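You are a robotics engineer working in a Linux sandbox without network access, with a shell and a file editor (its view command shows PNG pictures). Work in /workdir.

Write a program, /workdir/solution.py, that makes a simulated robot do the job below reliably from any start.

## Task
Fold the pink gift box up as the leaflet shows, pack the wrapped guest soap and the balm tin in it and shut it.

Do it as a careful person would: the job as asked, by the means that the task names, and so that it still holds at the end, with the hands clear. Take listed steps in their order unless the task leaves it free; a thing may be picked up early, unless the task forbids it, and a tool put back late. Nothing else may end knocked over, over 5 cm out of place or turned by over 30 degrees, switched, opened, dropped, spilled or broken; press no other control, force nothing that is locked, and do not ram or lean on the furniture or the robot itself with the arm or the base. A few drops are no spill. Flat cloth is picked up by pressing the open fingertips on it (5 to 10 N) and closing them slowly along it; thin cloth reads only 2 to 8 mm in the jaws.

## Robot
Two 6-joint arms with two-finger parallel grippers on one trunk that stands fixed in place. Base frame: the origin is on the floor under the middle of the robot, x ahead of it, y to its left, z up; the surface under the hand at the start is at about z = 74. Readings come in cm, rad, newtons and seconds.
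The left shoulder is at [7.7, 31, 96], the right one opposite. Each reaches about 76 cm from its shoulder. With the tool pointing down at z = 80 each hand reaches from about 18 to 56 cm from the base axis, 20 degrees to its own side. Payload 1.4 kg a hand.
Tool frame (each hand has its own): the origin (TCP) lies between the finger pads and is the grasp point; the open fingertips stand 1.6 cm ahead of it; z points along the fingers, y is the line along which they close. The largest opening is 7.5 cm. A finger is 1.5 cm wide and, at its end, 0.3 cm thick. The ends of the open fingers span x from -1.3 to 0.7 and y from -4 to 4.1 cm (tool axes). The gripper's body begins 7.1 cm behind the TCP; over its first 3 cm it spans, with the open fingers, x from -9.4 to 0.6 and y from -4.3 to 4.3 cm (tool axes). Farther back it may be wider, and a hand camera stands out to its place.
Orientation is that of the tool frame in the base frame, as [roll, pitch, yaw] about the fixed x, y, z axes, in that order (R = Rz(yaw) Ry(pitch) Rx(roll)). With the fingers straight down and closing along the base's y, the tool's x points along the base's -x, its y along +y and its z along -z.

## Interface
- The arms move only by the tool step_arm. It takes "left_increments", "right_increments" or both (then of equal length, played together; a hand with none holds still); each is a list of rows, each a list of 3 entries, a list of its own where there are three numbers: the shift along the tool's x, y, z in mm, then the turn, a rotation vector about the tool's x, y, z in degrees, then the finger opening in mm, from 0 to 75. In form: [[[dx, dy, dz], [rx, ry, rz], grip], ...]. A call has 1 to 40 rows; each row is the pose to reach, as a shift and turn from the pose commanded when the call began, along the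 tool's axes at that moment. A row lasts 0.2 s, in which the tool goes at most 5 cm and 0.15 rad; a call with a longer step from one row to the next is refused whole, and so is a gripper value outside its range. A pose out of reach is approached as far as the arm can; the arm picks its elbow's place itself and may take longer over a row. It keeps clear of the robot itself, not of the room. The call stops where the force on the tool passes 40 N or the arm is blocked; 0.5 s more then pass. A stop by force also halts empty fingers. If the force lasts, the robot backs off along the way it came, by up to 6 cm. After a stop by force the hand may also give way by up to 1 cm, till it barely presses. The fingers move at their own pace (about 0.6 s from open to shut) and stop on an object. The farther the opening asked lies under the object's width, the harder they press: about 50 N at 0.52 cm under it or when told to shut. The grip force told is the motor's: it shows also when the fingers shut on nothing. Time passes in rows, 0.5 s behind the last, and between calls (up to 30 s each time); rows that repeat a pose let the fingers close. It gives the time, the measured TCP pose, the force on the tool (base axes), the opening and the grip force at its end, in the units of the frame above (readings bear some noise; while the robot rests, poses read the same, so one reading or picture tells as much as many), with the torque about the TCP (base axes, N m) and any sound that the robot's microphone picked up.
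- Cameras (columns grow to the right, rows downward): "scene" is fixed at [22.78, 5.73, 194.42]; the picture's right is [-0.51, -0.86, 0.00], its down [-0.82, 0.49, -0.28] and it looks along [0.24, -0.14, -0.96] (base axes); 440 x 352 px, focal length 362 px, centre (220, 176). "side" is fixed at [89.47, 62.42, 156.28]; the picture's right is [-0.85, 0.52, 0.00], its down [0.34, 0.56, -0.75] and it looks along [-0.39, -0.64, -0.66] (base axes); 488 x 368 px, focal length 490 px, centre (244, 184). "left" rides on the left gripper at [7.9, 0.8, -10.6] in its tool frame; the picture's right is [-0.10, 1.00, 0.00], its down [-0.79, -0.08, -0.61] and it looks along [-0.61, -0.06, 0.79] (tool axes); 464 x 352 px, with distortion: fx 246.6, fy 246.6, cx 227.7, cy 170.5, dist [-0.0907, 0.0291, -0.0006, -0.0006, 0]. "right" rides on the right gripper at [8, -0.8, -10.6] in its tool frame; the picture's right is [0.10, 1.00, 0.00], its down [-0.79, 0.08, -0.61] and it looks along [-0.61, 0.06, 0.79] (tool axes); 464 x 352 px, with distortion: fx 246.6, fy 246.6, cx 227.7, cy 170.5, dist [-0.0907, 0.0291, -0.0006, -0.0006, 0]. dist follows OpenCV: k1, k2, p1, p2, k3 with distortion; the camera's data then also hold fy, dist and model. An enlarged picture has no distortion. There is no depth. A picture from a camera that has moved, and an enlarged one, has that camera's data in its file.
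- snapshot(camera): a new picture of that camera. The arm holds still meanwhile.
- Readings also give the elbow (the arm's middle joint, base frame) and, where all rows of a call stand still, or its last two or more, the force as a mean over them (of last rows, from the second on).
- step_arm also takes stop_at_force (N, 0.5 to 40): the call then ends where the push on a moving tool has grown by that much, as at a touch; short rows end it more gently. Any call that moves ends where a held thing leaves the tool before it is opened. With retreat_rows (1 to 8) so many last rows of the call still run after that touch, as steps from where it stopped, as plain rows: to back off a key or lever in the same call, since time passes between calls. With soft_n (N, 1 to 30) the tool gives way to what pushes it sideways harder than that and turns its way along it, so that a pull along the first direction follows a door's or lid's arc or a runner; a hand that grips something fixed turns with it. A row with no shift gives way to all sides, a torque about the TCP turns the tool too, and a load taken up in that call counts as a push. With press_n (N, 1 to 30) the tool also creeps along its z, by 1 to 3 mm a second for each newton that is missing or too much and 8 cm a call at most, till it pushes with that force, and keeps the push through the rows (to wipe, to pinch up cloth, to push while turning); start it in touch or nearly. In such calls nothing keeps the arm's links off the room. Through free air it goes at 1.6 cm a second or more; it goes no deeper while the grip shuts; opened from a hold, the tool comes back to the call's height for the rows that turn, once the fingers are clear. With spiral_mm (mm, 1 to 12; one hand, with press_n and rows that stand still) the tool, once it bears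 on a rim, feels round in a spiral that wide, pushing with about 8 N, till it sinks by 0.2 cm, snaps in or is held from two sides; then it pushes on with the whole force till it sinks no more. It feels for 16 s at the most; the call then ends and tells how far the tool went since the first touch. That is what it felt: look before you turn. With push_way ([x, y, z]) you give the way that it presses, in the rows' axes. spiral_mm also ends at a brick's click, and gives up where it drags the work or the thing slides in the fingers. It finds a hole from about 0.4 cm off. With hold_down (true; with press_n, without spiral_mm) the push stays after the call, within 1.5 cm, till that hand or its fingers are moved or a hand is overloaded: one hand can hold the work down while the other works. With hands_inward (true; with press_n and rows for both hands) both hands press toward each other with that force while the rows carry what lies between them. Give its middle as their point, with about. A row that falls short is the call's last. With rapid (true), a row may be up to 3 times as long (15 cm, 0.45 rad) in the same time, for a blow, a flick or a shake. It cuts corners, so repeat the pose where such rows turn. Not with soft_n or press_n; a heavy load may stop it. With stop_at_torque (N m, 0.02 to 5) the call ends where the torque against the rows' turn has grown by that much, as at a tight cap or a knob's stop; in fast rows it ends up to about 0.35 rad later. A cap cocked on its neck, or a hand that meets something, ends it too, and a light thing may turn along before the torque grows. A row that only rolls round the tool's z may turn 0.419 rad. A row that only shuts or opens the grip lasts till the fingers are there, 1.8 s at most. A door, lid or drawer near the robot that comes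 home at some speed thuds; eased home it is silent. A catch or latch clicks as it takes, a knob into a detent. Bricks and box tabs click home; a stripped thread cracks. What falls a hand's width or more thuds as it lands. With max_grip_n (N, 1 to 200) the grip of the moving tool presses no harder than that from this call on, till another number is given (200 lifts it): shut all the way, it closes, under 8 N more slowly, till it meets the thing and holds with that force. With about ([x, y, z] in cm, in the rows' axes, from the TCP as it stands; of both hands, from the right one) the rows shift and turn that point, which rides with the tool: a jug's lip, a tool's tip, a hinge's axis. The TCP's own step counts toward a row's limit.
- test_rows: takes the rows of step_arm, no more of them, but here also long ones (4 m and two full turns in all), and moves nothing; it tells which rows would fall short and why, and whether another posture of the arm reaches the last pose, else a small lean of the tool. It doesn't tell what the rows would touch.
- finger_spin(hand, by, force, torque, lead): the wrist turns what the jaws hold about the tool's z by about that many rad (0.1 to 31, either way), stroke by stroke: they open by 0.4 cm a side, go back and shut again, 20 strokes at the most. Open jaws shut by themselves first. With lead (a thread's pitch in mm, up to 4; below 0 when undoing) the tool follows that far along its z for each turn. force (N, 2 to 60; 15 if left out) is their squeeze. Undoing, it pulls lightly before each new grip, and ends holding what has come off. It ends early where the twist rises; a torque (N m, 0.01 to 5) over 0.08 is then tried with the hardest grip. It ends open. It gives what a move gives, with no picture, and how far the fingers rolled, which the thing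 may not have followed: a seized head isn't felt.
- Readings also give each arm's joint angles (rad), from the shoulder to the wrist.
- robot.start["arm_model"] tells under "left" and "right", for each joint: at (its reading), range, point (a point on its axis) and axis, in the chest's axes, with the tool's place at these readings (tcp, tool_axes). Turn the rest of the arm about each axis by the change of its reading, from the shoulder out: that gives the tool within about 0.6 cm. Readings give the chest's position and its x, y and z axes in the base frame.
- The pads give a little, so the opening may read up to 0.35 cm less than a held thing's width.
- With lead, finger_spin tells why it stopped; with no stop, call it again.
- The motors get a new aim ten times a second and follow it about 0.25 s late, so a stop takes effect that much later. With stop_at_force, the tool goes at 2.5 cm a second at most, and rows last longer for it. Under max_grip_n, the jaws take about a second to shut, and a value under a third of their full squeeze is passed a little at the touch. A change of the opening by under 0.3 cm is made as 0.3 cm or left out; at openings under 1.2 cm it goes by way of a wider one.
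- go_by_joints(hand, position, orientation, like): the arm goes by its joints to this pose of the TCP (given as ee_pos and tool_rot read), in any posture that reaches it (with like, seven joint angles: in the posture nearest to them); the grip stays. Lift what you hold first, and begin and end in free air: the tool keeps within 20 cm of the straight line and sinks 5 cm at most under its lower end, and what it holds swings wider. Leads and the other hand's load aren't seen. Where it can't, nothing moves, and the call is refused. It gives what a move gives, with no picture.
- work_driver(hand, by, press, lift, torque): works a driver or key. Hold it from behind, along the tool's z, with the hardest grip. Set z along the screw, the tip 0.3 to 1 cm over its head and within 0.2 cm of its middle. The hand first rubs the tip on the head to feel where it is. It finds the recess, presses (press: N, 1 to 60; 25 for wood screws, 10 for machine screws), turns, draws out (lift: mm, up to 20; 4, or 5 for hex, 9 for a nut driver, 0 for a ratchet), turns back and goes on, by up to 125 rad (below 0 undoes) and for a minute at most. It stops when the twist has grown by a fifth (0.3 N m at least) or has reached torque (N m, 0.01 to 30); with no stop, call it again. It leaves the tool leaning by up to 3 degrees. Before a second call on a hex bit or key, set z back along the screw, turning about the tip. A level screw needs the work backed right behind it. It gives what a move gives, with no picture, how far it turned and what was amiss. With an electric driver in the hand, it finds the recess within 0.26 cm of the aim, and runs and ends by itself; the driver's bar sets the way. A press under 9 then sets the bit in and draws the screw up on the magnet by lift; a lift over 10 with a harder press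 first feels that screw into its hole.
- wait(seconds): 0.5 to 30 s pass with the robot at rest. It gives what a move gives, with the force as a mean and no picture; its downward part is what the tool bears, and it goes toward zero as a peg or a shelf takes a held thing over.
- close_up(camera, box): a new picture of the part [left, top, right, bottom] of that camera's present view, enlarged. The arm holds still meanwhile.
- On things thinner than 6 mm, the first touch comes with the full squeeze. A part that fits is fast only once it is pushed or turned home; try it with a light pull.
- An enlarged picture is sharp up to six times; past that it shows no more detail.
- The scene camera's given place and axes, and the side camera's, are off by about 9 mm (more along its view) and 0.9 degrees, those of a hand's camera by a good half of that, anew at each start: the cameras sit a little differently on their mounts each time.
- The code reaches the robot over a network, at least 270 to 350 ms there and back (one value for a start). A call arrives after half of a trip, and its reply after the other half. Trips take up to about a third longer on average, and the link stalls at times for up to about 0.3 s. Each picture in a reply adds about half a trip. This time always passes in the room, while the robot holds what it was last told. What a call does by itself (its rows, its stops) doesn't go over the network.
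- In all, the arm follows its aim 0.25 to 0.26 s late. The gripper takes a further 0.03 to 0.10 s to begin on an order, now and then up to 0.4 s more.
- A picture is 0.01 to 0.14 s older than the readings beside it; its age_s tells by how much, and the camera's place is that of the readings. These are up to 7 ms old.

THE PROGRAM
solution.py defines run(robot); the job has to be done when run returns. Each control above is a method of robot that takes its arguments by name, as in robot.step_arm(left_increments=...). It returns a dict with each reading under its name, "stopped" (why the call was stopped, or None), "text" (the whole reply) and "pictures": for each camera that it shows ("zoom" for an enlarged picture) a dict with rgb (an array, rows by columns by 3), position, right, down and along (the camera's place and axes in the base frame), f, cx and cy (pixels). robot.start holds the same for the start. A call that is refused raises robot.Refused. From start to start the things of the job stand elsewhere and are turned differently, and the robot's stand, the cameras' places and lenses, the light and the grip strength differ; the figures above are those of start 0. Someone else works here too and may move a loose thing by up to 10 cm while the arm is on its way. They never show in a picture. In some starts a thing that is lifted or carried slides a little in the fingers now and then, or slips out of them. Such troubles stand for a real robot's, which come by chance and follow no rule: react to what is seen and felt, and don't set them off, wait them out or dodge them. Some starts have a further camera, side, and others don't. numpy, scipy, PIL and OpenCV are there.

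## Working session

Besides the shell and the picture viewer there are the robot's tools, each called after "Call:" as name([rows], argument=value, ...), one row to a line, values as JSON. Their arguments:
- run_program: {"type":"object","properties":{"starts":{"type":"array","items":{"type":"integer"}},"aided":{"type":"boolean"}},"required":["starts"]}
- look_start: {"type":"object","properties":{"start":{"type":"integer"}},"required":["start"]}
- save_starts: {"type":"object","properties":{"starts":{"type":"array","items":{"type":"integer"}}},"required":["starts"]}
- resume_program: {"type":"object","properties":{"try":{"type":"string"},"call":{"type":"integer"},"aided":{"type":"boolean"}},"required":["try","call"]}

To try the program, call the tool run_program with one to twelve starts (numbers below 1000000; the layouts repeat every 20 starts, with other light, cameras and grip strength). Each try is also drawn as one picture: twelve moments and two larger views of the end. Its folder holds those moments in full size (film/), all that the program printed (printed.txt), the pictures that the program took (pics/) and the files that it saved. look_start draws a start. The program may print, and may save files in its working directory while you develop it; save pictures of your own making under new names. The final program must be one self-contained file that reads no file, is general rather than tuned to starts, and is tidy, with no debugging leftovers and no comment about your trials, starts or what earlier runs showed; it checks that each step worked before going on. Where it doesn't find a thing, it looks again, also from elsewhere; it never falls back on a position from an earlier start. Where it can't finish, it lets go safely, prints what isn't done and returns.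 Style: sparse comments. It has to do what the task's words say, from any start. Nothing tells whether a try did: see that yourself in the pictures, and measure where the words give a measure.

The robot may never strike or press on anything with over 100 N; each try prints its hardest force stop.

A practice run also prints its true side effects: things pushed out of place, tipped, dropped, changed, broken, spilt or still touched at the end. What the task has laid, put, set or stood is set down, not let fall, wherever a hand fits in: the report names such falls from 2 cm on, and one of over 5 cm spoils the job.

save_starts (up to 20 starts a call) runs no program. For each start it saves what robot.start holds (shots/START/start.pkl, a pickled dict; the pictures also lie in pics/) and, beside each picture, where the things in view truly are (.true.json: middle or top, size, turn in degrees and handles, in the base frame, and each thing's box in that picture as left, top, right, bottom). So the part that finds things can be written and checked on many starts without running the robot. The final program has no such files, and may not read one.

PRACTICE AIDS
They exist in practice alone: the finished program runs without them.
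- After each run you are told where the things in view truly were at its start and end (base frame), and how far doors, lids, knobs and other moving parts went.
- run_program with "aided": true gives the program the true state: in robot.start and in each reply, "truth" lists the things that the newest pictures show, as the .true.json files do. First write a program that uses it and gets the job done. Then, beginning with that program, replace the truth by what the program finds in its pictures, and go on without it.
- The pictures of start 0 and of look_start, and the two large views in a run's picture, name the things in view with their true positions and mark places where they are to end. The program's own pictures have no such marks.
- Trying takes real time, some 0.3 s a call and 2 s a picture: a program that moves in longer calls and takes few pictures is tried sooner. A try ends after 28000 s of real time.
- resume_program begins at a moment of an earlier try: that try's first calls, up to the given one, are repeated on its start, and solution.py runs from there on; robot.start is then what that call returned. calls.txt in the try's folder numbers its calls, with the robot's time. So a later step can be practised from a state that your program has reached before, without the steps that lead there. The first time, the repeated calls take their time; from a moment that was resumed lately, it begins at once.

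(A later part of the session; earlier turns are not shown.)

```bash
cd /workdir; cat src/70_job.py
```

```text
# ---------------------------------------------------------------- handling the box


def paced(poses, grips, paces):
    """Steps along a row of poses, at a pace for each leg."""
    time = np.cumsum([0] + [row_count(A, B, pace, 7) + 1e-6 for A, B, pace in zip(poses, poses[1:], paces)])
    marks = np.interp(np.linspace(0, time[-1], int(time[-1]) + 2)[1:], time, np.arange(len(time))) - 1e-9
    return [Step(blend(poses[int(m)], poses[int(m) + 1], m % 1), grips[int(m) + 1]) for m in marks]


class Task:
    """A hand's ways, and where, how hard and during how many of them the other hand holds the box down."""

    def __init__(self, worker, ways, spots=None, held=None, force=17.0):
        self.worker, self.ways, self.spots, self.held, self.force = worker, ways, spots, held, force


class Bench:
    """Knows the state of the box, moves it about and works on it with both hands."""

    def __init__(self, rig, blank, table):
        self.rig, self.table, self.holds, self.failures = rig, table, {}, 0
        self.state = self.seen = {**dict.fromkeys(NAMES[1:], 0.0), **blank}
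        self.left, self.right = rig.arms
        self.left.table = self.right.table = table

    def hand(self, k):
        return self.left if k > 0 else self.right

    def expect(self, **changes):
        self.state = {**self.state, **changes}

    def at(self, place):
        return {**self.state, **dict(zip(PLACE, place))}

    def in_the_way(self, arm):
        other = self.rig.other(arm)
        return swept(other, [other.step])

    def go(self, arm, goal):
        """Takes a hand through the air to a step."""
        for margin in 0.5, 1.5, 2.5:
            grip, others = min(arm.step.grip, goal.grip), self.in_the_way(arm) + (0, 0, 0, margin)
            leave, across, arrive = route(arm, arm.step, goal, grip, self.state, others)
            grips = [arm.step.grip] * len(leave) + [grip] * (len(across) - 1) + [goal.grip] * 2
            rows = paced(leave + across + arrive[:1], grips, [1.2] * (len(leave) - 1) + [3.2] * (len(across) + 1))
            if self.rig.play({arm: rows + rows[-1:] * 2}, free=True) and self.settle(arm, arrive[1:], goal):
                return
        raise Trouble('the %s arm could not get where it was sent' % arm.name)

    def has_route(self, arm, goal, other_step):
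        try:
            return bool(route(arm, arm.step, goal, 0, self.state, swept(self.rig.other(arm), [other_step]) + (0, 0, 0, 0.5)))
        except Trouble:
            return False

    def settle(self, arm, poses, goal):
        for _ in range(3):
            if not poses and norm((arm.now() - goal.pose)[:3, 3]) < 0.3:
                break
            if not self.rig.move({arm: [Step(T, goal.grip) for T in poses or [goal.pose]]}, pace=1.2, free=True):
                return False
            poses = []
        return True

    def rest(self, *arms):
        for arm in arms:
            goal = self.rig.rest_pose(arm)
            if norm(goal.pose - arm.step.pose) > 1:
                self.go(arm, goal)

    def go_first(self, arm, goal):
        """Takes a hand to a step, where need be after the other hand has made way."""
        if robot_room(arm, goal.pose[None], goal.grip, self.in_the_way(arm))[2] < 0.6:
            self.rest(self.rig.other(arm))
        self.go(arm, goal)

    def overhead(self, margin):
        points = np.concatenate(panel_corners(self.state) + panel_corners(self.seen))
        centre = (points.min(0) + points.max(0)) / 2
        return self.rig.look_down(centre, margin + 1.8 * norm(points - centre, axis=1).max())

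    def track(self, views, free):
        """The state that the views show, and the share of the card that it does not explain."""
        tracker = Tracker(views, self.seen, self.state, free, self.table)
        state = tracker.run()
        return state, tracker.misfit(state)

    def loose(self):
        """The panels that may have moved since they were last seen."""
        return NAMES[1:]

    def observe(self):
        """Looks at the box from above and from both sides."""
        for margin, most in (25, 0.07), (70, 0.07), (40, 0.1), (70, 0.2):
            free = [name for name in self.loose() if abs(self.state[name] - self.seen[name]) > 8]
            glimpse, misfit = self.track([self.overhead(margin)], free)
            if misfit < most or margin > 25:
                place = {key: glimpse[key] for key in PLACE}
                self.state, self.seen = {**self.state, **place}, {**self.seen, **place}
            points = np.concatenate(panel_corners(self.state) + panel_corners(self.seen))
            watching = []
            for arm in 2 * sorted(self.rig.arms, key=lambda arm: -arm.step.pose[2, 3]):
                if arm not in watching:
                    try:
                        self.watch(arm, points, -60 * arm.side)
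                        watching.append(arm)
                    except Trouble:
                        self.back_off()
            state, misfit = self.track([self.overhead(10), *map(self.rig.look, watching)], self.loose())
            if misfit < most and (abs(place_of(state) - place_of(self.state)) < (6, 6, 25)).all():
                self.state = self.seen = state
                return
        raise Trouble('the box was not seen clearly')

    def watch(self, arm, points, heading, slope=42):
        self.go(arm, watch_step(arm, points, self.state, self.in_the_way(arm), self.rig.scene_pose[:3, 3], heading, slope))

    def has_moved(self, least=0.6):
        """Whether the box is seen from above to have left its place, which is then brought up to date."""
        state, _ = self.track([self.overhead(20)], ['lid'] if self.state['back'] > 50 else [])
        if (abs(place_of(state) - place_of(self.state)) < least * np.array([1, 1, 4])).all():
            return False
        self.state = self.seen = state
        return True

    def confirm(self):
        if self.has_moved():
            raise Trouble('the box has moved')

    def footing(self, places):
        """The room that the box leaves at each place to other things, to the robot and to the table's edge."""
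        points = rim_points(self.at((0, 0, 0)))[::5] - TABLE * UP
        axes = np.array([box_axes(self.at(place)) for place in places])
        points, floor = spread(axes, points), spread(axes, OUTLINES[0])
        return np.min([self.table.gap(points, 1.0).min(1) / 3, (points[..., 0].min(1) - 9) / 3,
                       block_gap(points, BEAM).min(1) / 2, (1 - self.table.outside(TOP, floor).max(1)) / 3], 0)

    def passage(self, ways):
        """The strain of these rows of places, also where the turn lags behind."""
        turn = ways[..., 2] - self.state['yaw']
        late = ways - np.clip(turn, -16, 16)[..., None] * UP
        room = self.footing(np.concatenate([ways, late], 1).reshape(-1, 3)).reshape(len(ways), -1)
        return strain(room.T - min(0, room[:, 0].max(), room[:, ways.shape[1] - 1].max()))

    def between(self, place):
        """States on a way to a place that bows away from other things."""
        now = place_of(self.state)
        t = np.linspace(0, 1, 5 + int(abs(place[2] - now[2]) / 15))[:, None]
        bows = cuboid((0, -3, 3, -6), (0, -3, 3, -6, -9), (0,))
        ways = now + t * (place - now) + np.sin(np.pi * t) * bows[:, None]
        return [self.at(p) for p in ways[np.argmin(self.passage(ways) + 0.02 * np.sum(bows ** 2, 1))]]

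    def drag(self, place):
        """Slides the blank toward a place with a fingertip of each hand."""
        now = place_of(self.state)
        legs = np.ceil(abs(place[2] - now[2]) / 52)
        if legs > 1:
            stops = cuboid(range(28, 46, 2), range(-30, -5, 3), (now[2] + (place[2] - now[2]) / legs,))
            ways = np.concatenate([np.linspace(now, stops, 7, axis=1), np.linspace(stops, place, 5, axis=1)[:, 1:]], 1)
            place = stops[np.argmin(self.passage(ways) + 0.02 * np.sum((stops[:, :2] - (38, -21)) ** 2, 1))]
        states = self.between(place + (0, 0, np.clip(place[2] - now[2], -9, 9)))
        spots = np.array([(0, 19), (0, -19), (0, 12), (0, -12), (0, 0), (-9, 11), (-9, -11), (-9, 0),
                          (9, 11), (9, -11), (9, 0), (18, 4), (18, -4), (26, 0)])
        spots = spots[spots[:, 0] <= (0 if self.state['back'] > 5 else 30)]
        spots = spots[spots[:, 0] >= (0 if self.state['front'] > 5 else -30)]
        tracks = np.array([apply(box_axes(state), np.c_[spots, np.zeros(len(spots))]) for state in states])
        overhang = np.maximum(0, 2 + self.table.outside(TOP, tracks).max(0))
        awkward = [np.maximum(0, norm(tracks - arm.shoulder, axis=-1).max(0) - 60) + np.maximum(0, 27 - tracks[..., 0].min(0))
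                   + 3 * overhang for arm in self.rig.arms]
        apart = tracks[:, :, None] - tracks[:, None]
        score = (2 * np.minimum(norm(apart[0], axis=-1), 26) + np.minimum(apart[..., 1].min(0), 16)
                 - 3 * (awkward[0][:, None] + awkward[1]))
        score += np.random.default_rng(self.failures).normal(0, 2 * self.failures, score.shape)
        best = (-np.inf, None)
        for rank, pair in enumerate(np.argsort(-score, axis=None)[:24]):
            paths, others, least = {}, None, np.inf
            for arm, i in zip(self.rig.arms, np.unravel_index(pair, score.shape)):
                paths[arm], room = choose(arm, drag_ways(states, spots[i]), others)
                others, least = swept(arm, paths[arm][::2]), min(least, room.min())
            if least > best[0]:
                least -= not self.has_route(self.right, paths[self.right][0], paths[self.left][0])
            best = max(best, (least, paths), key=lambda option: option[0])
            if best[0] > 0.75 - 0.02 * rank:
                break
        self.go_first(self.left, best[1][self.left][0])
        self.go(self.right, best[1][self.right][0])
        self.confirm()
        self.state = self.at(place)
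        self.must(best[1], pace=1.0)

    def carry(self, place):
        """Slides the box toward a place by its front wall, as far as one grip will do."""
        states = self.between(place)
        states[1:] = [{**state, 'front': 90} for state in states[1:]]
        poses = np.array([np.concatenate([wall_grips(state, v) for v in (-4, 0, 4)]) for state in states])
        options = []
        for arm in self.rig.arms:
            room = np.array([rooms(arm, p, 2.5, [state]) for p, state in zip(poses, states)])
            room = np.minimum.accumulate(np.minimum(room, rooms(arm, off_wall(states[0]) @ poses[0], 2.5, states[:1])))
            worth = np.arange(len(states))[:, None] / len(states) - 3 * strain(room.transpose(1, 0, 2))
            n, i = np.unravel_index(np.argmax(worth[1:]), worth[1:].shape)
            options.append((worth[n + 1, i], arm, poses[:n + 2, i]))
        _, arm, poses = max(options, key=lambda option: option[0])
        self.rest(self.rig.other(arm))
        self.go(arm, Step(off_wall(self.state) @ poses[0], 2.5))
        self.confirm()
        self.must({arm: [Step(poses[0], 2.5)]}, pace=1.0)
        self.must({arm: [Step(poses[0], 0)]}, hold=4)
        self.state = states[len(poses) - 1]
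        self.must({arm: [Step(T) for T in poses]}, pace=1.2, turn=4, hold=2)
        self.must({arm: [*[Step(poses[-1], 2.5)] * 4, Step(off_wall(self.state) @ poses[-1])]})

    def plan(self, task):
        """The worker's steps, the holder's step and the room that they leave."""
        steps, room = choose(task.worker, task.ways)
        if task.spots is None:
            return steps, None, room
        states = sorted((way.states[0] for way in task.ways[:task.held]), key=lambda state: sum(state.values()))
        states = list({tuple(round(state[name] / 25) for name in NAMES[1:]): state for state in states}.values())
        holder, pinch = self.rig.other(task.worker), np.ndim(task.spots) == 1
        way, options = (pinch_way if pinch else hold_way)(states, task.spots, task.force), []
        for turn in range(5):
            if turn == 3:
                (hold,), _ = choose(holder, [way])
            if turn:
                steps, room = choose(task.worker, task.ways, swept(holder, [hold]), task.held)
            others = swept(task.worker, steps[:task.held])
            (hold,), hold_room = choose(holder, [way if pinch or turn % 3 == 0 else varied(way, hold.pose)], others)
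            options.append((steps, hold, np.r_[room, hold_room]))
            if hold_room.min() > (0.8 if turn < 2 else 0.3):
                break
        return min(options, key=lambda option: strain(option[2].min(0)))

    def ease(self, tasks, place):
        """The least room that the tasks have with the box at a place."""
        return min((self.plan(task)[2] + (0, 0, 0.25, 0.5)).min() for task in tasks(self.at(place)))

    def station(self, tasks, usual, shunned):
        """A place near the usual one, and not near the shunned ones, at which the tasks have room; and that room."""
        def nearness(place):
            return np.exp(-np.sum(((places - place) / (3, 4, 14)) ** 2, 1))

        offsets = cuboid(range(-8, 9, 2), range(-12, 13, 3), range(-36, 37, 12))
        places = usual + offsets
        cost = 0.12 * np.sum((offsets / (4, 6, 14)) ** 2, 1) + strain(self.footing(places)[None]) + 9 * sum(map(nearness, shunned))
        keep = np.argsort(cost)[:220]
        places, cost = places[keep], cost[keep]
        moves = np.array([box_axes(self.at(place)) for place in places]) @ inv(box_axes(self.at(places[0])))
        for task in tasks(self.at(places[0])):
            steps = self.plan(task)[0][::3]
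            room = robot_room(task.worker, (moves[:, None] @ [step.pose for step in steps]).reshape(-1, 4, 4), 4.0, None)
            cost += 0.3 * strain(room.reshape(3, len(places), -1).min(2))
        best = (-np.inf, None)
        for attempt in range(20):
            place = places[np.argmin(cost)]
            room = min(self.ease(tasks, place), self.footing([place])[0])
            best = max(best, (room - 0.02 * norm((place - usual) / (4, 6, 14)), place), key=lambda option: option[0])
            if room > 0.6 or attempt > 5 and best[0] > 0.28:
                break
            cost += nearness(place) * (1 + 100 * (places == place).all(1))
        return best

    def bring(self, tasks, usual):
        """Moves the box till the tasks have room; where they keep failing, it is moved elsewhere."""
        goal, close, shunned = None, 0, [place_of(self.state)] * (self.failures in (3, 5))
        for moves in range(9):
            now = place_of(self.state)
            room = self.ease(tasks, now) if abs(now[2] - usual[2]) < 42 and (moves or not shunned) else -9
            if room > 0.5 and (abs(now - usual) < (9, 13, 12)).all():
                return
            if goal is not None:
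                close += sum((abs(now - goal) < near).all() for near in ((2.5, 2.5, 8), (0.8, 1, 3)))
            if goal is None or close > 1 and room < min(0.1, best - 0.3):
                shunned += [goal] * (goal is not None)
                (best, goal), close = self.station(tasks, np.array(usual, float), shunned), 0
            turn = abs(now[2] - goal[2])
            if room > best - 0.15 and turn < 20 or room > 0.5 and turn < 9 or close > 1:
                return
            (self.carry if self.state['front'] > 50 else self.drag)(goal)
            self.observe()
        raise Trouble('the box could not be moved into reach')

    def must(self, paths, **options):
        """Moves the hands; it goes on where card slips out from between the fingers, or a soft arm stalls in a single step."""
        for _ in range(3):
            if self.rig.move(paths, **options):
                return
            stalled = 'blocked' in self.rig.stopped and max(map(len, paths.values())) == 1
            if not (stalled or 'left the tool' in self.rig.stopped) or 'max_grip_n' in options:
                break
            paths = {arm: path[-1:] for arm, path in paths.items()}
        raise Trouble('a move was cut short')

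    def begin(self, task):
        """Plans a task, brings both hands to it and holds the box down; returns the worker's steps."""
        holder = self.rig.other(task.worker)
        steps, hold, _ = self.plan(task)
        if np.ndim(task.spots) == 2:
            path = [Step(shift(z=2.5) @ hold.pose, 0), Step(hold.pose), hold]
            self.leave = [Step(hold.pose), Step(shift(*1.5 * (UP - hold.pose[:3, 2])) @ hold.pose)]
        else:
            T = on_panel(self.state, 'front', 0, 0) @ inv(on_panel({**self.state, 'front': UPRIGHT}, 'front', 0, 0)) @ hold.pose
            hold.grip = 0
            path = [Step(off_wall(self.state) @ T, 2.5), Step(T), *[Step(T, 0)] * 4, Step(hold.pose), hold]
            self.leave = [Step(hold.pose), *[Step(hold.pose, 2)] * 3, Step(shift(z=3.6) @ hold.pose)]
        self.go_first(holder, path[0])
        self.confirm()
        self.holds = {holder: hold}
        self.must({holder: path[1:]}, pace=0.8)
        if np.ndim(task.spots) == 1:
            self.expect(front=UPRIGHT)
        elif hold.pose[2, 3] > TABLE + 3 and norm((holder.now() - hold.pose)[:3, 3]) > 1.8:
            raise Trouble('the finger slid off the wall')
        before = box_axes(self.state)
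        if self.has_moved(0.3):
            steps = [step.placed(box_axes(self.state) @ inv(before)) for step in steps]
            if norm((box_axes(self.state) - before) * (15, 15, 0, 1)) > 4:
                raise Trouble('the box has moved')
        self.go(task.worker, steps[0])
        return steps[1:]

    def follow(self, worker, steps, pace=0.8, feel=False):
        """Plays the worker's steps, and takes them back if it is held up; with feel, its push grows where it lags."""
        scale, trail = 1.0, [Step(worker.now(), worker.step.grip)]
        for step in steps:
            step = Step(step.pose, step.grip, scale * step.force, scale * step.torque)
            level = step.force * (1, 1, 0)
            brace = -level * max(0, 1 - 4 / (norm(level) + 1e-6))
            paths = {holder: [hold.push(brace, hold.pose[:3, 3])] for holder, hold in self.holds.items()}
            try:
                self.must({worker: [step], **paths}, pace=pace, hold=0)
                lag = (step.pose - worker.now())[:3, 3]
                if norm(lag) > 4.5 or worker.width > step.grip + 1.5:
                    raise Trouble('the %s hand was held up' % worker.name)
            except Trouble:
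                self.state = {**self.seen, **{key: self.state[key] for key in PLACE}}
                self.rig.move({worker: [Step(worker.now(), worker.width + 0.2)] + trail[::-1]}, pace=pace)
                raise
            trail.append(Step(worker.now(), max(step.grip, worker.width)))
            if feel and norm(step.force) > 1:
                way = step.force / norm(step.force)
                lead = (worker.told(step.pose, step.force, step.torque) - worker.told(step.pose, 0 * UP, 0 * UP))[:3, 3]
                scale = np.clip(scale + 0.5 * (lag @ way) / max(lead @ way, 1.5), 0.6, 1.4)

    def let_go(self):
        for holder in self.holds:
            self.must({holder: self.leave})
        self.holds = {}

    def work(self, task, feel=False, **result):
        steps = self.begin(task)
        self.expect(**result)
        self.follow(task.worker, steps, feel=feel)
        self.let_go()

    def back_off(self):
        """Takes both hands clear after a motion was cut short."""
        for holder in self.holds:
            self.rig.move({holder: self.leave})
        self.holds = {}
        for arm in self.rig.arms:
            grip = min(arm.width + 1.2, 7.5) if arm.width > arm.step.grip + 0.15 else arm.step.grip
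            self.rig.play({arm: [Step(arm.now(), grip)] * 4})
            path = way_out(arm, arm.now(), grip, self.state, self.in_the_way(arm))
            self.rig.move({arm: [Step(T) for T in path]}, pace=1.0, hold=2, free=True)
```

Call:
save_starts(starts=[232,1000,1001,1002,1003,1004,1005,1006,1007,1008,1009,1010,1011,1012,1013,1014,1015,1016,1017,1018])

```text
shots/232: start.pkl, pics/000_scene.true.json, pics/000_right.true.json, pics/000_left.true.json, pics/000_side.true.json
shots/1000: start.pkl, pics/000_scene.true.json, pics/000_right.true.json, pics/000_left.true.json, pics/000_side.true.json
shots/1001: start.pkl, pics/000_scene.true.json, pics/000_right.true.json, pics/000_left.true.json, pics/000_side.true.json
shots/1002: start.pkl, pics/000_scene.true.json, pics/000_right.true.json, pics/000_left.true.json, pics/000_side.true.json
shots/1003: start.pkl, pics/000_scene.true.json, pics/000_right.true.json, pics/000_left.true.json, pics/000_side.true.json
shots/1004: start.pkl, pics/000_scene.true.json, pics/000_right.true.json, pics/000_left.true.json, pics/000_side.true.json
shots/1005: start.pkl, pics/000_scene.true.json, pics/000_right.true.json, pics/000_left.true.json, pics/000_side.true.json
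shots/1006: start.pkl, pics/000_scene.true.json, pics/000_right.true.json, pics/000_left.true.json, pics/000_side.true.json
shots/1007: start.pkl, pics/000_scene.true.json, pics/000_right.true.json, pics/000_left.true.json, pics/000_side.true.json
shots/1008: start.pkl, pics/000_scene.true.json, pics/000_right.true.json, pics/000_left.true.json, pics/000_side.true.json
shots/1009: start.pkl, pics/000_scene.true.json, pics/000_right.true.json, pics/000_left.true.json, pics/000_side.true.json
shots/1010: start.pkl, pics/000_scene.true.json, pics/000_right.true.json, pics/000_left.true.json, pics/000_side.true.json
shots/1011: start.pkl, pics/000_scene.true.json, pics/000_right.true.json, pics/000_left.true.json, pics/000_side.true.json
shots/1012: start.pkl, pics/000_scene.true.json, pics/000_right.true.json, pics/000_left.true.json, pics/000_side.true.json
shots/1013: start.pkl, pics/000_scene.true.json, pics/000_right.true.json, pics/000_left.true.json, pics/000_side.true.json
shots/1014: start.pkl, pics/000_scene.true.json, pics/000_right.true.json, pics/000_left.true.json, pics/000_side.true.json
shots/1015: start.pkl, pics/000_scene.true.json, pics/000_right.true.json, pics/000_left.true.json, pics/000_side.true.json
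shots/1016: start.pkl, pics/000_scene.true.json, pics/000_right.true.json, pics/000_left.true.json, pics/000_side.true.json
shots/1017: start.pkl, pics/000_scene.true.json, pics/000_right.true.json, pics/000_left.true.json, pics/000_side.true.json
shots/1018: start.pkl, pics/000_scene.true.json, pics/000_right.true.json, pics/000_left.true.json, pics/000_side.true.json
```

```bash
cd /workdir; cat src/80_steps.py
```

```text
# ---------------------------------------------------------------- the job

STATIONS = {'back': (39, -15, -100), 'front': (41, -13, -62), 'sides': (38, -21, 0), 'gifts': (36, -6, 0), 'lid': (40, -14, 0)}
SLANTS = (4.0, 2.5, 5.5)
SIDE_PARTS = ('outer', 'top', 'inner', 'front ear', 'back ear')


def far_grips(k):
    return -k * np.array([2, 4, 6])


class Job(Bench):
    def __init__(self, rig, blank, table):
        super().__init__(rig, blank, table)
        self.done, self.tries = set(), Counter()
        self.gifts = {gift.name: gift for gift in (Gift('tin', (5, 5, 1.8), (-0.3, -3.9), range(0, 360, 20)),
                                                   Gift('soap', (7, 4.5, 2), (-0.3, 2.9), (0, 180)))}

    def loose(self):
        locked = [side for side in 'LR' if 'top' + side in self.done]
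        fast = ['front', 'back'] * bool(locked) + [part + side for part in SIDE_PARTS for side in locked]
        return [name for name in NAMES[1:] if name not in fast]

    def next_step(self):
        """The first step that the box still needs, as a method and what it works on."""
        s = self.state
        if s['back'] < 25 and self.tries['pull_free', 'blank'] < 2 and self.table.outside(CLOTH, rim_points(s)).min() < -0.75:
            return self.pull_free, 'blank'
        if max(s[name] for name in NAMES if 'ear' in name) < 40:
            for wall in 'back', 'front':
                if s[wall] > 72:
                    self.done.add(wall)
                if s[wall] < 25:
                    return self.raise_wall, wall
                if s[wall] < 55 or wall not in self.done:
                    return self.crease_wall, wall
        for side in 'LR':
            for ear in 'front ear' + side, 'back ear' + side:
                if s[ear] < 68 and s['outer' + side] < 25:
                    return self.fold_ear, ear
        for side in 'LR':
            if s['outer' + side] < 25:
                return self.raise_side, 'outer' + side
            if s['top' + side] + s['inner' + side] < 150:
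                return self.roll_side, 'inner' + side
            if 'top' + side not in self.done:
                return (self.lock_side, 'top' + side) if 'inner' + side in self.done else (self.pinch_side, 'inner' + side)
        for name in self.gifts:
            if name not in self.done:
                return self.pack, name
        if s['lid'] < 30:
            for wing in 'wingL', 'wingR':
                if s[wing] < 78:
                    return self.fold_wing, wing
            return self.lower_lid, 'lid'
        if s['tuck'] < 38:
            return self.crease_tuck, 'tuck'
        if s['lid'] < 68 and s['tuck'] < 88:
            return self.tuck_in, 'tuck'
        if s['lid'] < 88 or 'lid' not in self.done:
            return self.press_lid, 'lid'

    def run(self):
        while self.next_step():
            step, name = self.next_step()
            self.failures = self.tries[step.__name__, name]
            self.tries[step.__name__, name] += 1
            if self.failures >= (10 if name in self.gifts else 7):
                raise Trouble('%s (%s) did not work' % (step.__name__.replace('_', ' '), name))
            try:
                step(name)
            except FAULTS as trouble:
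                print('Trying again:', trouble)
                self.back_off()
            self.observe()

    def remaining(self):
        parts = ['folding the box'] * (not {'topL', 'topR'} <= self.done)
        parts += ['packing the ' + name for name in self.gifts if name not in self.done]
        return ', '.join(parts + ['shutting the lid'])

    def withdraw(self):
        """Takes both hands clear of the box."""
        for _ in range(2):
            try:
                return self.rest(*self.rig.arms)
            except FAULTS:
                self.back_off()

    def ready(self, task, station):
        """Moves the box where a task has room; returns the task."""
        self.bring(lambda state: [task(state)], STATIONS[station])
        return task(self.state)

    def pull_free(self, _):
        """Draws the blank out from under a cloth, whose edge the other hand pushes back a little."""
        rim = rim_points(self.state)
        depth = -self.table.outside(CLOTH, rim)
        middle = rim[depth > 0].mean(0)
        away = (box_axes(self.state)[:3, 3] - middle) * (1, 1, 0)
        away /= norm(away)
        worker = self.hand(away[1])
        fender = self.rig.other(worker)
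        poses = any_turn(middle + (2 - self.table.outside(CLOTH, middle)) * away + 0.8 * UP)[STEEP]
        (beside,), _ = choose(fender, [Way(poses, [self.state])])
        above, against = (Step(shift(*move) @ beside.pose, 0) for move in (3 * UP, -min(depth.max() + 2.7, 5.5) * away))
        states = [self.at(place_of(self.state) + t * (depth.max() + 4) * away) for t in (0, 0.3, 0.6, 1)]
        steps, _ = max((choose(worker, drag_ways(states, (u, 0), 15), swept(fender, [above, against])) for u in (0, 4, 9)),
                       key=lambda option: min(option[1].min(), 0.8))
        self.go_first(fender, above)
        self.go(worker, steps[0])
        self.confirm()
        self.holds, self.leave = {fender: against}, [beside, above]
        self.must({worker: steps[1:3]}, pace=0.8)
        self.must({fender: [beside, beside, against]}, pace=0.5, hold=2)
        self.state = states[-1]
        self.must({worker: steps[3:]}, pace=0.8)
        self.let_go()

    def wall_tasks(self, state, name):
        """The tasks that raise the back or the front wall and crease it."""
        state = {**state, 'back': min(state['back'], 80)}
        k = 1 if state['yaw'] < 0 else -1
        if name == 'back':
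            worker, v = self.right, 0
            near, clear = floor_spots((0, -2, -3.5), (0,)), floor_spots((-3.2, -3.9), (-4, -1, 2))
        else:
            worker, v = self.hand(k), 2.5 * k
            near, clear = floor_spots((-2, 0, 2), (-2 * k, -3.5 * k)), floor_spots((1, 2.5), (-2 * k, -4 * k))
        over, flat = wall_ways({**state, name: state[name] if state[name] > 25 else 45}, name, 1.2 * v)
        crease = Task(worker, over + flat, clear, len(over), 13)
        if state[name] > 25:
            return [crease]
        return [Task(worker, raise_ways(state, name, v, SLANTS[self.failures % 3]), near), crease]

    def raise_wall(self, name):
        self.bring(lambda state: self.wall_tasks(state, name), STATIONS[name])
        self.work(self.wall_tasks(self.state, name)[0], **{name: 45})

    def raise_side(self, name):
        k, slant = side_of(name), SLANTS[self.failures % 3]
        spots = floor_spots((-2, 0), (-2 * k, -5 * k))
        self.work(self.ready(lambda s: Task(self.hand(k), raise_ways(s, name, 0, slant), spots), 'sides'), **{name: 45})

    def crease_wall(self, name):
        """Presses a raised wall nearly flat, so that it stays upright."""
        task = self.ready(lambda state: self.wall_tasks(state, name)[-1], name)
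        steps = self.begin(task)
        self.expect(**{name: 141})
        self.follow(task.worker, steps[:task.held - 1], feel=True)
        self.let_go()
        self.rest(self.rig.other(task.worker))
        self.follow(task.worker, steps[task.held - 1:task.held])
        if name == 'back' and self.state['lid'] > -3:
            self.lean_lid(self.rig.other(task.worker))
        self.expect(**{name: 88})
        self.follow(task.worker, steps[task.held:])

    def lean_lid(self, arm):
        self.expect(back=150)
        steps, _ = choose(arm, lean_ways(self.state, 0), self.in_the_way(arm))
        self.go(arm, steps[0])
        self.expect(lid=-6)
        self.follow(arm, steps[1:])
        self.rest(arm)

    def fold_ear(self, name):
        k = side_of(name)

        def task(state):
            if 'front' in name:
                return Task(self.hand(k), ear_ways({**state, 'front': UPRIGHT}, name), far_grips(k), force=14)
            return Task(self.hand(k), ear_ways(state, name), floor_spots((-3, 0), (0, -2 * k)), force=22)

        self.work(self.ready(task, 'sides'), True, **{name: 85})

    def roll_side(self, name):
        """Rolls a raised side over its ears and eases its tabs into the slots; the first side needs the walls stood up."""
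        k, first = side_of(name), not self.done & {'topL', 'topR'}

        def task(state):
            before = upright_ways({**state, 'front': 90}, k) if first else []
            return Task(self.hand(k), before + roll_ways({**state, 'front': 90, 'back': 90}, k), far_grips(k), force=14)

        task = self.ready(task, 'sides')
        worker, steps = task.worker, self.begin(task)
        if first:
            count = len(upright_ways(self.state, k)) - 1
            self.follow(worker, steps[:count], 0.6)
            self.expect(front=90, back=90)
            self.go(worker, steps[count])
            steps = steps[count + 1:]
        self.expect(**{part + name[-1]: 90 for part in SIDE_PARTS})
        self.follow(worker, steps, 0.6)
        self.squeeze(worker, steps[-1].pose, name)

    def squeeze(self, arm, T, name):
        """Pinches a rolled wall shut, eases off and draws it down, so that its tabs go into the slots."""
        self.rig.heard, shut = '', 0
        for _ in range(7):
            self.rig.play({arm: [Step(T, 0)] * 6}, max_grip_n=200)
            self.rig.play({arm: [Step(T, 0, -3 * UP)] * 5}, max_grip_n=10)
            if arm.squeeze > 20:
                self.rig.play({arm: [Step(T, 0)] * 2 + [Step(T, 1.3)] * 3}, max_grip_n=200)
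                continue
            shut += arm.width < 1.05
            for force in (5, 8, 11) if shut else (5,):
                if 'click' not in self.rig.heard:
                    self.rig.play({arm: [Step(T, 0, -force * UP)] * 5}, max_grip_n=4)
            if shut > 2 or 'click' in self.rig.heard:
                break
        self.rig.play({arm: [Step(T, 0, -4 * UP), *[Step(T, 2.8, -4 * UP)] * 3]}, max_grip_n=200)
        self.done |= {name, 'tabs' + name[-1]} if 'click' in self.rig.heard else {name}
        self.must({arm: [Step(shift(z=7) @ T)]})
        self.let_go()

    def pinch_side(self, name):
        k = side_of(name)
        task = self.ready(lambda s: Task(self.hand(k), [astride(s, k, 2.8, 7), astride(s, k, 2.8)], far_grips(k), force=14), 'sides')
        steps = self.begin(task)
        self.follow(task.worker, steps, 1.0)
        self.squeeze(task.worker, steps[-1].pose, name)

    def lock_side(self, name):
        """Presses a rolled wall down till its tabs click home."""
        k = side_of(name)
        worker = self.hand(k)
        (press,), _ = choose(worker, [strip_way(self.state, k)], self.in_the_way(worker))
        self.go(worker, Step(shift(z=1.5) @ press.pose, 0))
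        self.confirm()
        self.rig.heard = ''
        self.must({worker: [Step(press.pose)]}, pace=0.7)
        for share in 0.2, 0.4, 0.55, 0.7, 0.85, 1.0:
            if not self.rig.move({worker: [Step(press.pose, 0, share * press.force)]}):
                break
            if norm((worker.now() - press.pose)[:3, 3]) > 1.8:
                raise Trouble('the finger slid off the wall')
        if 'click' in self.rig.heard or 'tabs' + name[-1] in self.done:
            self.done.add(name)
            self.expect(front=90, back=90, **{part + name[-1]: 90 for part in SIDE_PARTS})
        self.done.discard('inner' + name[-1])
        self.must({worker: [Step(press.pose), Step(shift(z=3) @ press.pose)]})

    def grip_costs(self, arm, poses, gift, rises):
        """For each grip and turn, the strain of the hand at these poses and so far above them."""
        grip, each = gift.size[1] + 1, poses.reshape(-1, 4, 4)
        room = np.array([rooms(arm, shift(z=rise) @ each, grip, crowding(self.state, each[0])) for rise in rises])
        room[:, 2] = room[-1, 2]
        cost = strain(room.min(0))
        for other in self.gifts.values():
            if other is not gift and other.pose is not None:
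                tips = spread(inv(other.pose) @ each, cuboid((0,), (-grip / 2, grip / 2), (0,)))
                cost += np.clip(1.6 - (abs(tips) - other.size / 2)[..., :2].max(-1).min(-1), 0, 1.6) ** 2
        return cost.reshape(poses.shape[:2])

    def spot(self, gift, views, centre, reach, cell=0.25):
        """Updates the poses of the gifts that the views show near the centre; tells whether this gift is among them."""
        for some in [views] + [[view] for view in views if len(views) > 1]:
            found = {one: one.find(some, np.r_[centre[:2], TABLE + 0.4], reach, cell) for one in self.gifts.values()}
            sure = [one for one, (score, T) in found.items()
                    if score > 0.58 and all(score >= rival or norm((P - T)[:3, 3]) > 3.5 for rival, P in found.values())]
            if gift in sure:
                for one in sure:
                    one.pose = found[one][1]
                return True
        return False

    def search(self, gift):
        """Looks for a gift where it last was, then on the tray, on the way to the box and all round the box."""
        box = box_axes(self.state)[:3, 3]
        places = [gift.pose[:3, 3]] if gift.pose is not None else []
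        places += self.table.trays + [(tray + box) / 2 for tray in self.table.trays] + [box + (0, v, 0) for v in (20, 0, -15)]
        for centre in places:
            inside = norm(centre - box) < 8
            self.watch(self.left, centre + cuboid((-9, 9), (-9, 9), (0,)), self.state['yaw'] - 30 if inside else 0, 65)
            if self.spot(gift, [self.rig.look_down(centre, 44), self.rig.look(self.left)], centre, 8 if inside else 18):
                return
            self.rest(self.right)
        raise Trouble('the %s was not found' % gift.name)

    def stowed(self, gift):
        """Whether a gift lies about in its berth, clear of where the wings and the tuck will come."""
        u, v, _ = apply(inv(box_axes(self.state)) @ gift.pose, gift.outline).T
        astray = abs(v.mean() - gift.berth[1]) > 0.4 + 0.7 * self.tries['pack', gift.name]
        return -4.8 < u.min() and u.max() < 6 and abs(v).max() < 7.2 and not astray

    def pack(self, name):
        """Takes a gift from where it lies and sets it down in the box; then sees that all packed so far lies right."""
        gift = self.gifts[name]
        self.search(gift)
        self.transfer(gift, self.approach(gift))
        packed = [gift] + [other for other in self.gifts.values() if other.name in self.done]
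        self.observe()
        for one in packed:
            self.done.discard(one.name)
            self.search(one)
            if self.stowed(one):
                self.done.add(one.name)

    def opening(self, gift):
        return gift.size[1] + 1.3 if in_box(self.state, gift.pose) else 7.2

    def approach(self, gift):
        """Brings the box into reach and a hand over a gift; returns that hand's arm."""
        costs = {arm: GRIP_COST + self.grip_costs(arm, gift.picks(), gift, (0, 3, 6)).min(1) for arm in self.rig.arms}
        berths = {arm: self.grip_costs(arm, gift.places(self.state), gift, (0, 4, 9)).min(1).clip(0, 1.5) for arm in costs}
        arm = min(costs, key=lambda arm: (costs[arm] + berths[arm]).min() - 0.2 * arm.side)
        good = costs[arm] < costs[arm].min() + 0.6

        def tasks(state):
            ends = gift.places(state)[good], shift(z=3.5) @ gift.picks()[good]
            return [Task(arm, [Way(poses.reshape(-1, 4, 4), crowding(state, poses[0, 0]), gift.size[1] + 1)]) for poses in ends]

        if not in_box(self.state, gift.pose):
            self.bring(tasks, STATIONS['gifts'])
        self.rest(self.rig.other(arm))
        for attempt in range(4):
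            before = gift.pose[:3, 3]
            self.go(arm, Step(shift(z=6) @ self.trip(arm, gift)[0], self.opening(gift)))
            if not self.spot(gift, [self.rig.look(arm)], before, 6, 0.15) and attempt < 2:
                self.search(gift)
            elif norm(gift.pose[:3, 3] - before) < 1.5:
                return arm
        raise Trouble('the %s did not stay in sight' % gift.name)

    def transfer(self, gift, arm):
        def bear(poses, pace):
            self.must({arm: [Step(T) for T in poses]}, pace=pace, hold=2, max_grip_n=30)
            if abs(arm.width - gift.size[1]) > 0.6:
                raise Trouble('the %s was not held' % gift.name)

        self.has_moved(1.2)
        pick, path, place = self.trip(arm, gift)
        berth = inv(box_axes(self.state)) @ place
        above = Step(shift(z=3.5) @ pick, self.opening(gift))
        self.must({arm: [above]}, free=True)
        self.settle(arm, [], above)
        self.must({arm: [Step(pick)]}, pace=0.8, hold=2)
        try:
            self.must({arm: [Step(pick, 0)]}, hold=5, max_grip_n=30)
            bear([pick], 1.0)
            bear(path[:1], 0.9)
            if self.has_moved(1.2):
                path = ferry(pick, box_axes(self.state) @ berth, self.state)
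            bear(path[1:], 2.5)
            self.has_moved(1.8)
            place = box_axes(self.state) @ berth
            bear([shift(z=(path[-1] - place)[2, 3]) @ place, shift(z=-0.4) @ place], 0.9)
            gift.pose = box_axes(self.state) @ shift(*gift.berth, CARD)
            self.must({arm: [Step(shift(z=-0.2) @ place, gift.size[1] + 0.9)]}, hold=4)
        except Trouble:
            if arm.step.grip == 0 and abs(arm.width - gift.size[1]) < 0.6:
                self.put_back(arm, np.r_[[pick], path])
            raise
        finally:
            self.rig.play({arm: [arm.step]}, max_grip_n=200)
        self.must({arm: [Step(shift(z=9) @ place)]}, pace=1.2)

    def put_back(self, arm, poses):
        """Takes a gift that is still held back along its way, so that it is not let fall."""
        nearest = np.argmin(norm((poses - arm.now())[:, :3, 3], axis=1))
        self.rig.move({arm: [Step(T) for T in poses[nearest::-1]]}, pace=1.5, hold=2, max_grip_n=30)

    def trip(self, arm, gift):
        """The hand's pose to pick a gift, its poses on the way to the box and its pose to set the gift down."""
        picks, places = gift.picks(), gift.places(self.state)
        first, last = self.grip_costs(arm, picks, gift, (0, 3, 6)), self.grip_costs(arm, places, gift, (0, 4, 9))
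        roll = abs(arm.joints(picks)[0][:, :, None, 5] - arm.joints(places)[0][:, None, :, 5])
        cost, options = GRIP_COST[:, None, None] + first[:, :, None] + last[:, None] + 0.05 * roll ** 2, []
        for g, i, j in zip(*np.unravel_index(np.argsort(cost, axis=None)[:25], cost.shape)):
            path = ferry(picks[g, i], places[g, j], self.state)
            room = rooms(arm, path, gift.size[1], [self.state], self.in_the_way(arm))
            options.append((cost[g, i, j] + strain(room.min(1)), (picks[g, i], path, places[g, j])))
        return min(options, key=lambda option: option[0])[1]

    def wing_tasks(self, state, name):
        """The tasks that turn a wing part of the way and push it home."""
        k, turned = side_of(name), state[name] > 38
        ways = [twist_ways(state, name), wing_ways(state if turned else {**state, name: 50}, name)][int(turned):]
        return [Task(self.hand(k), some, k * np.array([-7, -5, -2.5, 0])) for some in ways]

    def fold_wing(self, name):
        self.bring(lambda state: self.wing_tasks(state, name), STATIONS['lid'])
        task, *more = self.wing_tasks(self.state, name)
        if not more:
            return self.work(task, True, **{name: 90})
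        down, *steps = self.begin(task)
        self.follow(task.worker, [down])
        self.must({task.worker: [Step(down.pose, 0)]}, hold=4)
        if not 0.1 < task.worker.width < 0.6:
            raise Trouble('the wing was not gripped')
        self.expect(**{name: 50})
        self.follow(task.worker, steps)
        self.let_go()

    def closing(self, state):
        """The three tasks that shut the lid."""
        return [Task(self.right, ways, rim_spots(1), force=22) for ways in (
            lower_ways(state, 3), tuck_ways({**state, 'lid': 48}, 4), tuck_in_ways({**state, 'lid': 46, 'tuck': 53}, 3))]

    def lower_lid(self, _):
        self.bring(self.closing, STATIONS['lid'])
        self.work(self.closing(self.state)[0], True, lid=48, wingL=90, wingR=90)

    def crease_tuck(self, _):
        self.work(Task(self.right, tuck_ways(self.state, 4), rim_spots(1), force=22), True, lid=46, tuck=53)

    def tuck_in(self, _):
        """Guides the tuck in; the holding hand leaves before the lid can catch it."""
        steps = self.begin(Task(self.right, tuck_in_ways(self.state, 3), rim_spots(1), force=22))
        self.expect(lid=91, tuck=88)
        self.follow(self.right, steps[:-5])
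        self.let_go()
        self.follow(self.right, steps[-5:])

    def press_lid(self, name):
        steps, _ = choose(self.right, lid_ways(self.state), self.in_the_way(self.right))
        self.go(self.right, steps[0])
        self.confirm()
        self.expect(lid=91, tuck=88)
        self.follow(self.right, steps[1:])
        self.done.add(name)
```

Call:
save_starts(starts=[1020,1021,1022,1023,1024,1025,1026,1027,1028,1029,1030,1031,1032,1033,1034,1035,1036,1037,1038,1039])

```text
shots/1020: start.pkl, pics/000_scene.true.json, pics/000_right.true.json, pics/000_left.true.json, pics/000_side.true.json
shots/1021: start.pkl, pics/000_scene.true.json, pics/000_right.true.json, pics/000_left.true.json, pics/000_side.true.json
shots/1022: start.pkl, pics/000_scene.true.json, pics/000_right.true.json, pics/000_left.true.json, pics/000_side.true.json
shots/1023: start.pkl, pics/000_scene.true.json, pics/000_right.true.json, pics/000_left.true.json, pics/000_side.true.json
shots/1024: start.pkl, pics/000_scene.true.json, pics/000_right.true.json, pics/000_left.true.json, pics/000_side.true.json
shots/1025: start.pkl, pics/000_scene.true.json, pics/000_right.true.json, pics/000_left.true.json, pics/000_side.true.json
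shots/1026: start.pkl, pics/000_scene.true.json, pics/000_right.true.json, pics/000_left.true.json, pics/000_side.true.json
shots/1027: start.pkl, pics/000_scene.true.json, pics/000_right.true.json, pics/000_left.true.json, pics/000_side.true.json
shots/1028: start.pkl, pics/000_scene.true.json, pics/000_right.true.json, pics/000_left.true.json, pics/000_side.true.json
shots/1029: start.pkl, pics/000_scene.true.json, pics/000_right.true.json, pics/000_left.true.json, pics/000_side.true.json
shots/1030: start.pkl, pics/000_scene.true.json, pics/000_right.true.json, pics/000_left.true.json, pics/000_side.true.json
shots/1031: start.pkl, pics/000_scene.true.json, pics/000_right.true.json, pics/000_left.true.json, pics/000_side.true.json
shots/1032: start.pkl, pics/000_scene.true.json, pics/000_right.true.json, pics/000_left.true.json, pics/000_side.true.json
shots/1033: start.pkl, pics/000_scene.true.json, pics/000_right.true.json, pics/000_left.true.json, pics/000_side.true.json
shots/1034: start.pkl, pics/000_scene.true.json, pics/000_right.true.json, pics/000_left.true.json, pics/000_side.true.json
shots/1035: start.pkl, pics/000_scene.true.json, pics/000_right.true.json, pics/000_left.true.json, pics/000_side.true.json
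shots/1036: start.pkl, pics/000_scene.true.json, pics/000_right.true.json, pics/000_left.true.json, pics/000_side.true.json
shots/1037: start.pkl, pics/000_scene.true.json, pics/000_right.true.json, pics/000_left.true.json, pics/000_side.true.json
shots/1038: start.pkl, pics/000_scene.true.json, pics/000_right.true.json, pics/000_left.true.json, pics/000_side.true.json
shots/1039: start.pkl, pics/000_scene.true.json, pics/000_right.true.json, pics/000_left.true.json, pics/000_side.true.json
```

Call:
save_starts(starts=[1040,1041,1042,1043,1044,1045,1046,1047,1048,1049,1050,1051,1052,1053,1054,1055,1056,1057,1058,1059])

```text
shots/1040: start.pkl, pics/000_scene.true.json, pics/000_right.true.json, pics/000_left.true.json, pics/000_side.true.json
shots/1041: start.pkl, pics/000_scene.true.json, pics/000_right.true.json, pics/000_left.true.json, pics/000_side.true.json
shots/1042: start.pkl, pics/000_scene.true.json, pics/000_right.true.json, pics/000_left.true.json, pics/000_side.true.json
shots/1043: start.pkl, pics/000_scene.true.json, pics/000_right.true.json, pics/000_left.true.json, pics/000_side.true.json
shots/1044: start.pkl, pics/000_scene.true.json, pics/000_right.true.json, pics/000_left.true.json, pics/000_side.true.json
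shots/1045: start.pkl, pics/000_scene.true.json, pics/000_right.true.json, pics/000_left.true.json, pics/000_side.true.json
shots/1046: start.pkl, pics/000_scene.true.json, pics/000_right.true.json, pics/000_left.true.json, pics/000_side.true.json
shots/1047: start.pkl, pics/000_scene.true.json, pics/000_right.true.json, pics/000_left.true.json, pics/000_side.true.json
shots/1048: start.pkl, pics/000_scene.true.json, pics/000_right.true.json, pics/000_left.true.json, pics/000_side.true.json
shots/1049: start.pkl, pics/000_scene.true.json, pics/000_right.true.json, pics/000_left.true.json, pics/000_side.true.json
shots/1050: start.pkl, pics/000_scene.true.json, pics/000_right.true.json, pics/000_left.true.json, pics/000_side.true.json
shots/1051: start.pkl, pics/000_scene.true.json, pics/000_right.true.json, pics/000_left.true.json, pics/000_side.true.json
shots/1052: start.pkl, pics/000_scene.true.json, pics/000_right.true.json, pics/000_left.true.json, pics/000_side.true.json
shots/1053: start.pkl, pics/000_scene.true.json, pics/000_right.true.json, pics/000_left.true.json, pics/000_side.true.json
shots/1054: start.pkl, pics/000_scene.true.json, pics/000_right.true.json, pics/000_left.true.json, pics/000_side.true.json
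shots/1055: start.pkl, pics/000_scene.true.json, pics/000_right.true.json, pics/000_left.true.json, pics/000_side.true.json
shots/1056: start.pkl, pics/000_scene.true.json, pics/000_right.true.json, pics/000_left.true.json, pics/000_side.true.json
shots/1057: start.pkl, pics/000_scene.true.json, pics/000_right.true.json, pics/000_left.true.json, pics/000_side.true.json
shots/1058: start.pkl, pics/000_scene.true.json, pics/000_right.true.json, pics/000_left.true.json, pics/000_side.true.json
shots/1059: start.pkl, pics/000_scene.true.json, pics/000_right.true.json, pics/000_left.true.json, pics/000_side.true.json
```

Call:
save_starts(starts=[1060,1061,1062,1063,1064,1065,1066,1067,1068,1069,1070,1071,1072,1073,1074,1075,1076,1077,1078,1079])

```text
shots/1060: start.pkl, pics/000_scene.true.json, pics/000_right.true.json, pics/000_left.true.json, pics/000_side.true.json
shots/1061: start.pkl, pics/000_scene.true.json, pics/000_right.true.json, pics/000_left.true.json, pics/000_side.true.json
shots/1062: start.pkl, pics/000_scene.true.json, pics/000_right.true.json, pics/000_left.true.json, pics/000_side.true.json
shots/1063: start.pkl, pics/000_scene.true.json, pics/000_right.true.json, pics/000_left.true.json, pics/000_side.true.json
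shots/1064: start.pkl, pics/000_scene.true.json, pics/000_right.true.json, pics/000_left.true.json, pics/000_side.true.json
shots/1065: start.pkl, pics/000_scene.true.json, pics/000_right.true.json, pics/000_left.true.json, pics/000_side.true.json
shots/1066: start.pkl, pics/000_scene.true.json, pics/000_right.true.json, pics/000_left.true.json, pics/000_side.true.json
shots/1067: start.pkl, pics/000_scene.true.json, pics/000_right.true.json, pics/000_left.true.json, pics/000_side.true.json
shots/1068: start.pkl, pics/000_scene.true.json, pics/000_right.true.json, pics/000_left.true.json, pics/000_side.true.json
shots/1069: start.pkl, pics/000_scene.true.json, pics/000_right.true.json, pics/000_left.true.json, pics/000_side.true.json
shots/1070: start.pkl, pics/000_scene.true.json, pics/000_right.true.json, pics/000_left.true.json, pics/000_side.true.json
shots/1071: start.pkl, pics/000_scene.true.json, pics/000_right.true.json, pics/000_left.true.json, pics/000_side.true.json
shots/1072: start.pkl, pics/000_scene.true.json, pics/000_right.true.json, pics/000_left.true.json, pics/000_side.true.json
shots/1073: start.pkl, pics/000_scene.true.json, pics/000_right.true.json, pics/000_left.true.json, pics/000_side.true.json
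shots/1074: start.pkl, pics/000_scene.true.json, pics/000_right.true.json, pics/000_left.true.json, pics/000_side.true.json
shots/1075: start.pkl, pics/000_scene.true.json, pics/000_right.true.json, pics/000_left.true.json, pics/000_side.true.json
shots/1076: start.pkl, pics/000_scene.true.json, pics/000_right.true.json, pics/000_left.true.json, pics/000_side.true.json
shots/1077: start.pkl, pics/000_scene.true.json, pics/000_right.true.json, pics/000_left.true.json, pics/000_side.true.json
shots/1078: start.pkl, pics/000_scene.true.json, pics/000_right.true.json, pics/000_left.true.json, pics/000_side.true.json
shots/1079: start.pkl, pics/000_scene.true.json, pics/000_right.true.json, pics/000_left.true.json, pics/000_side.true.json
```

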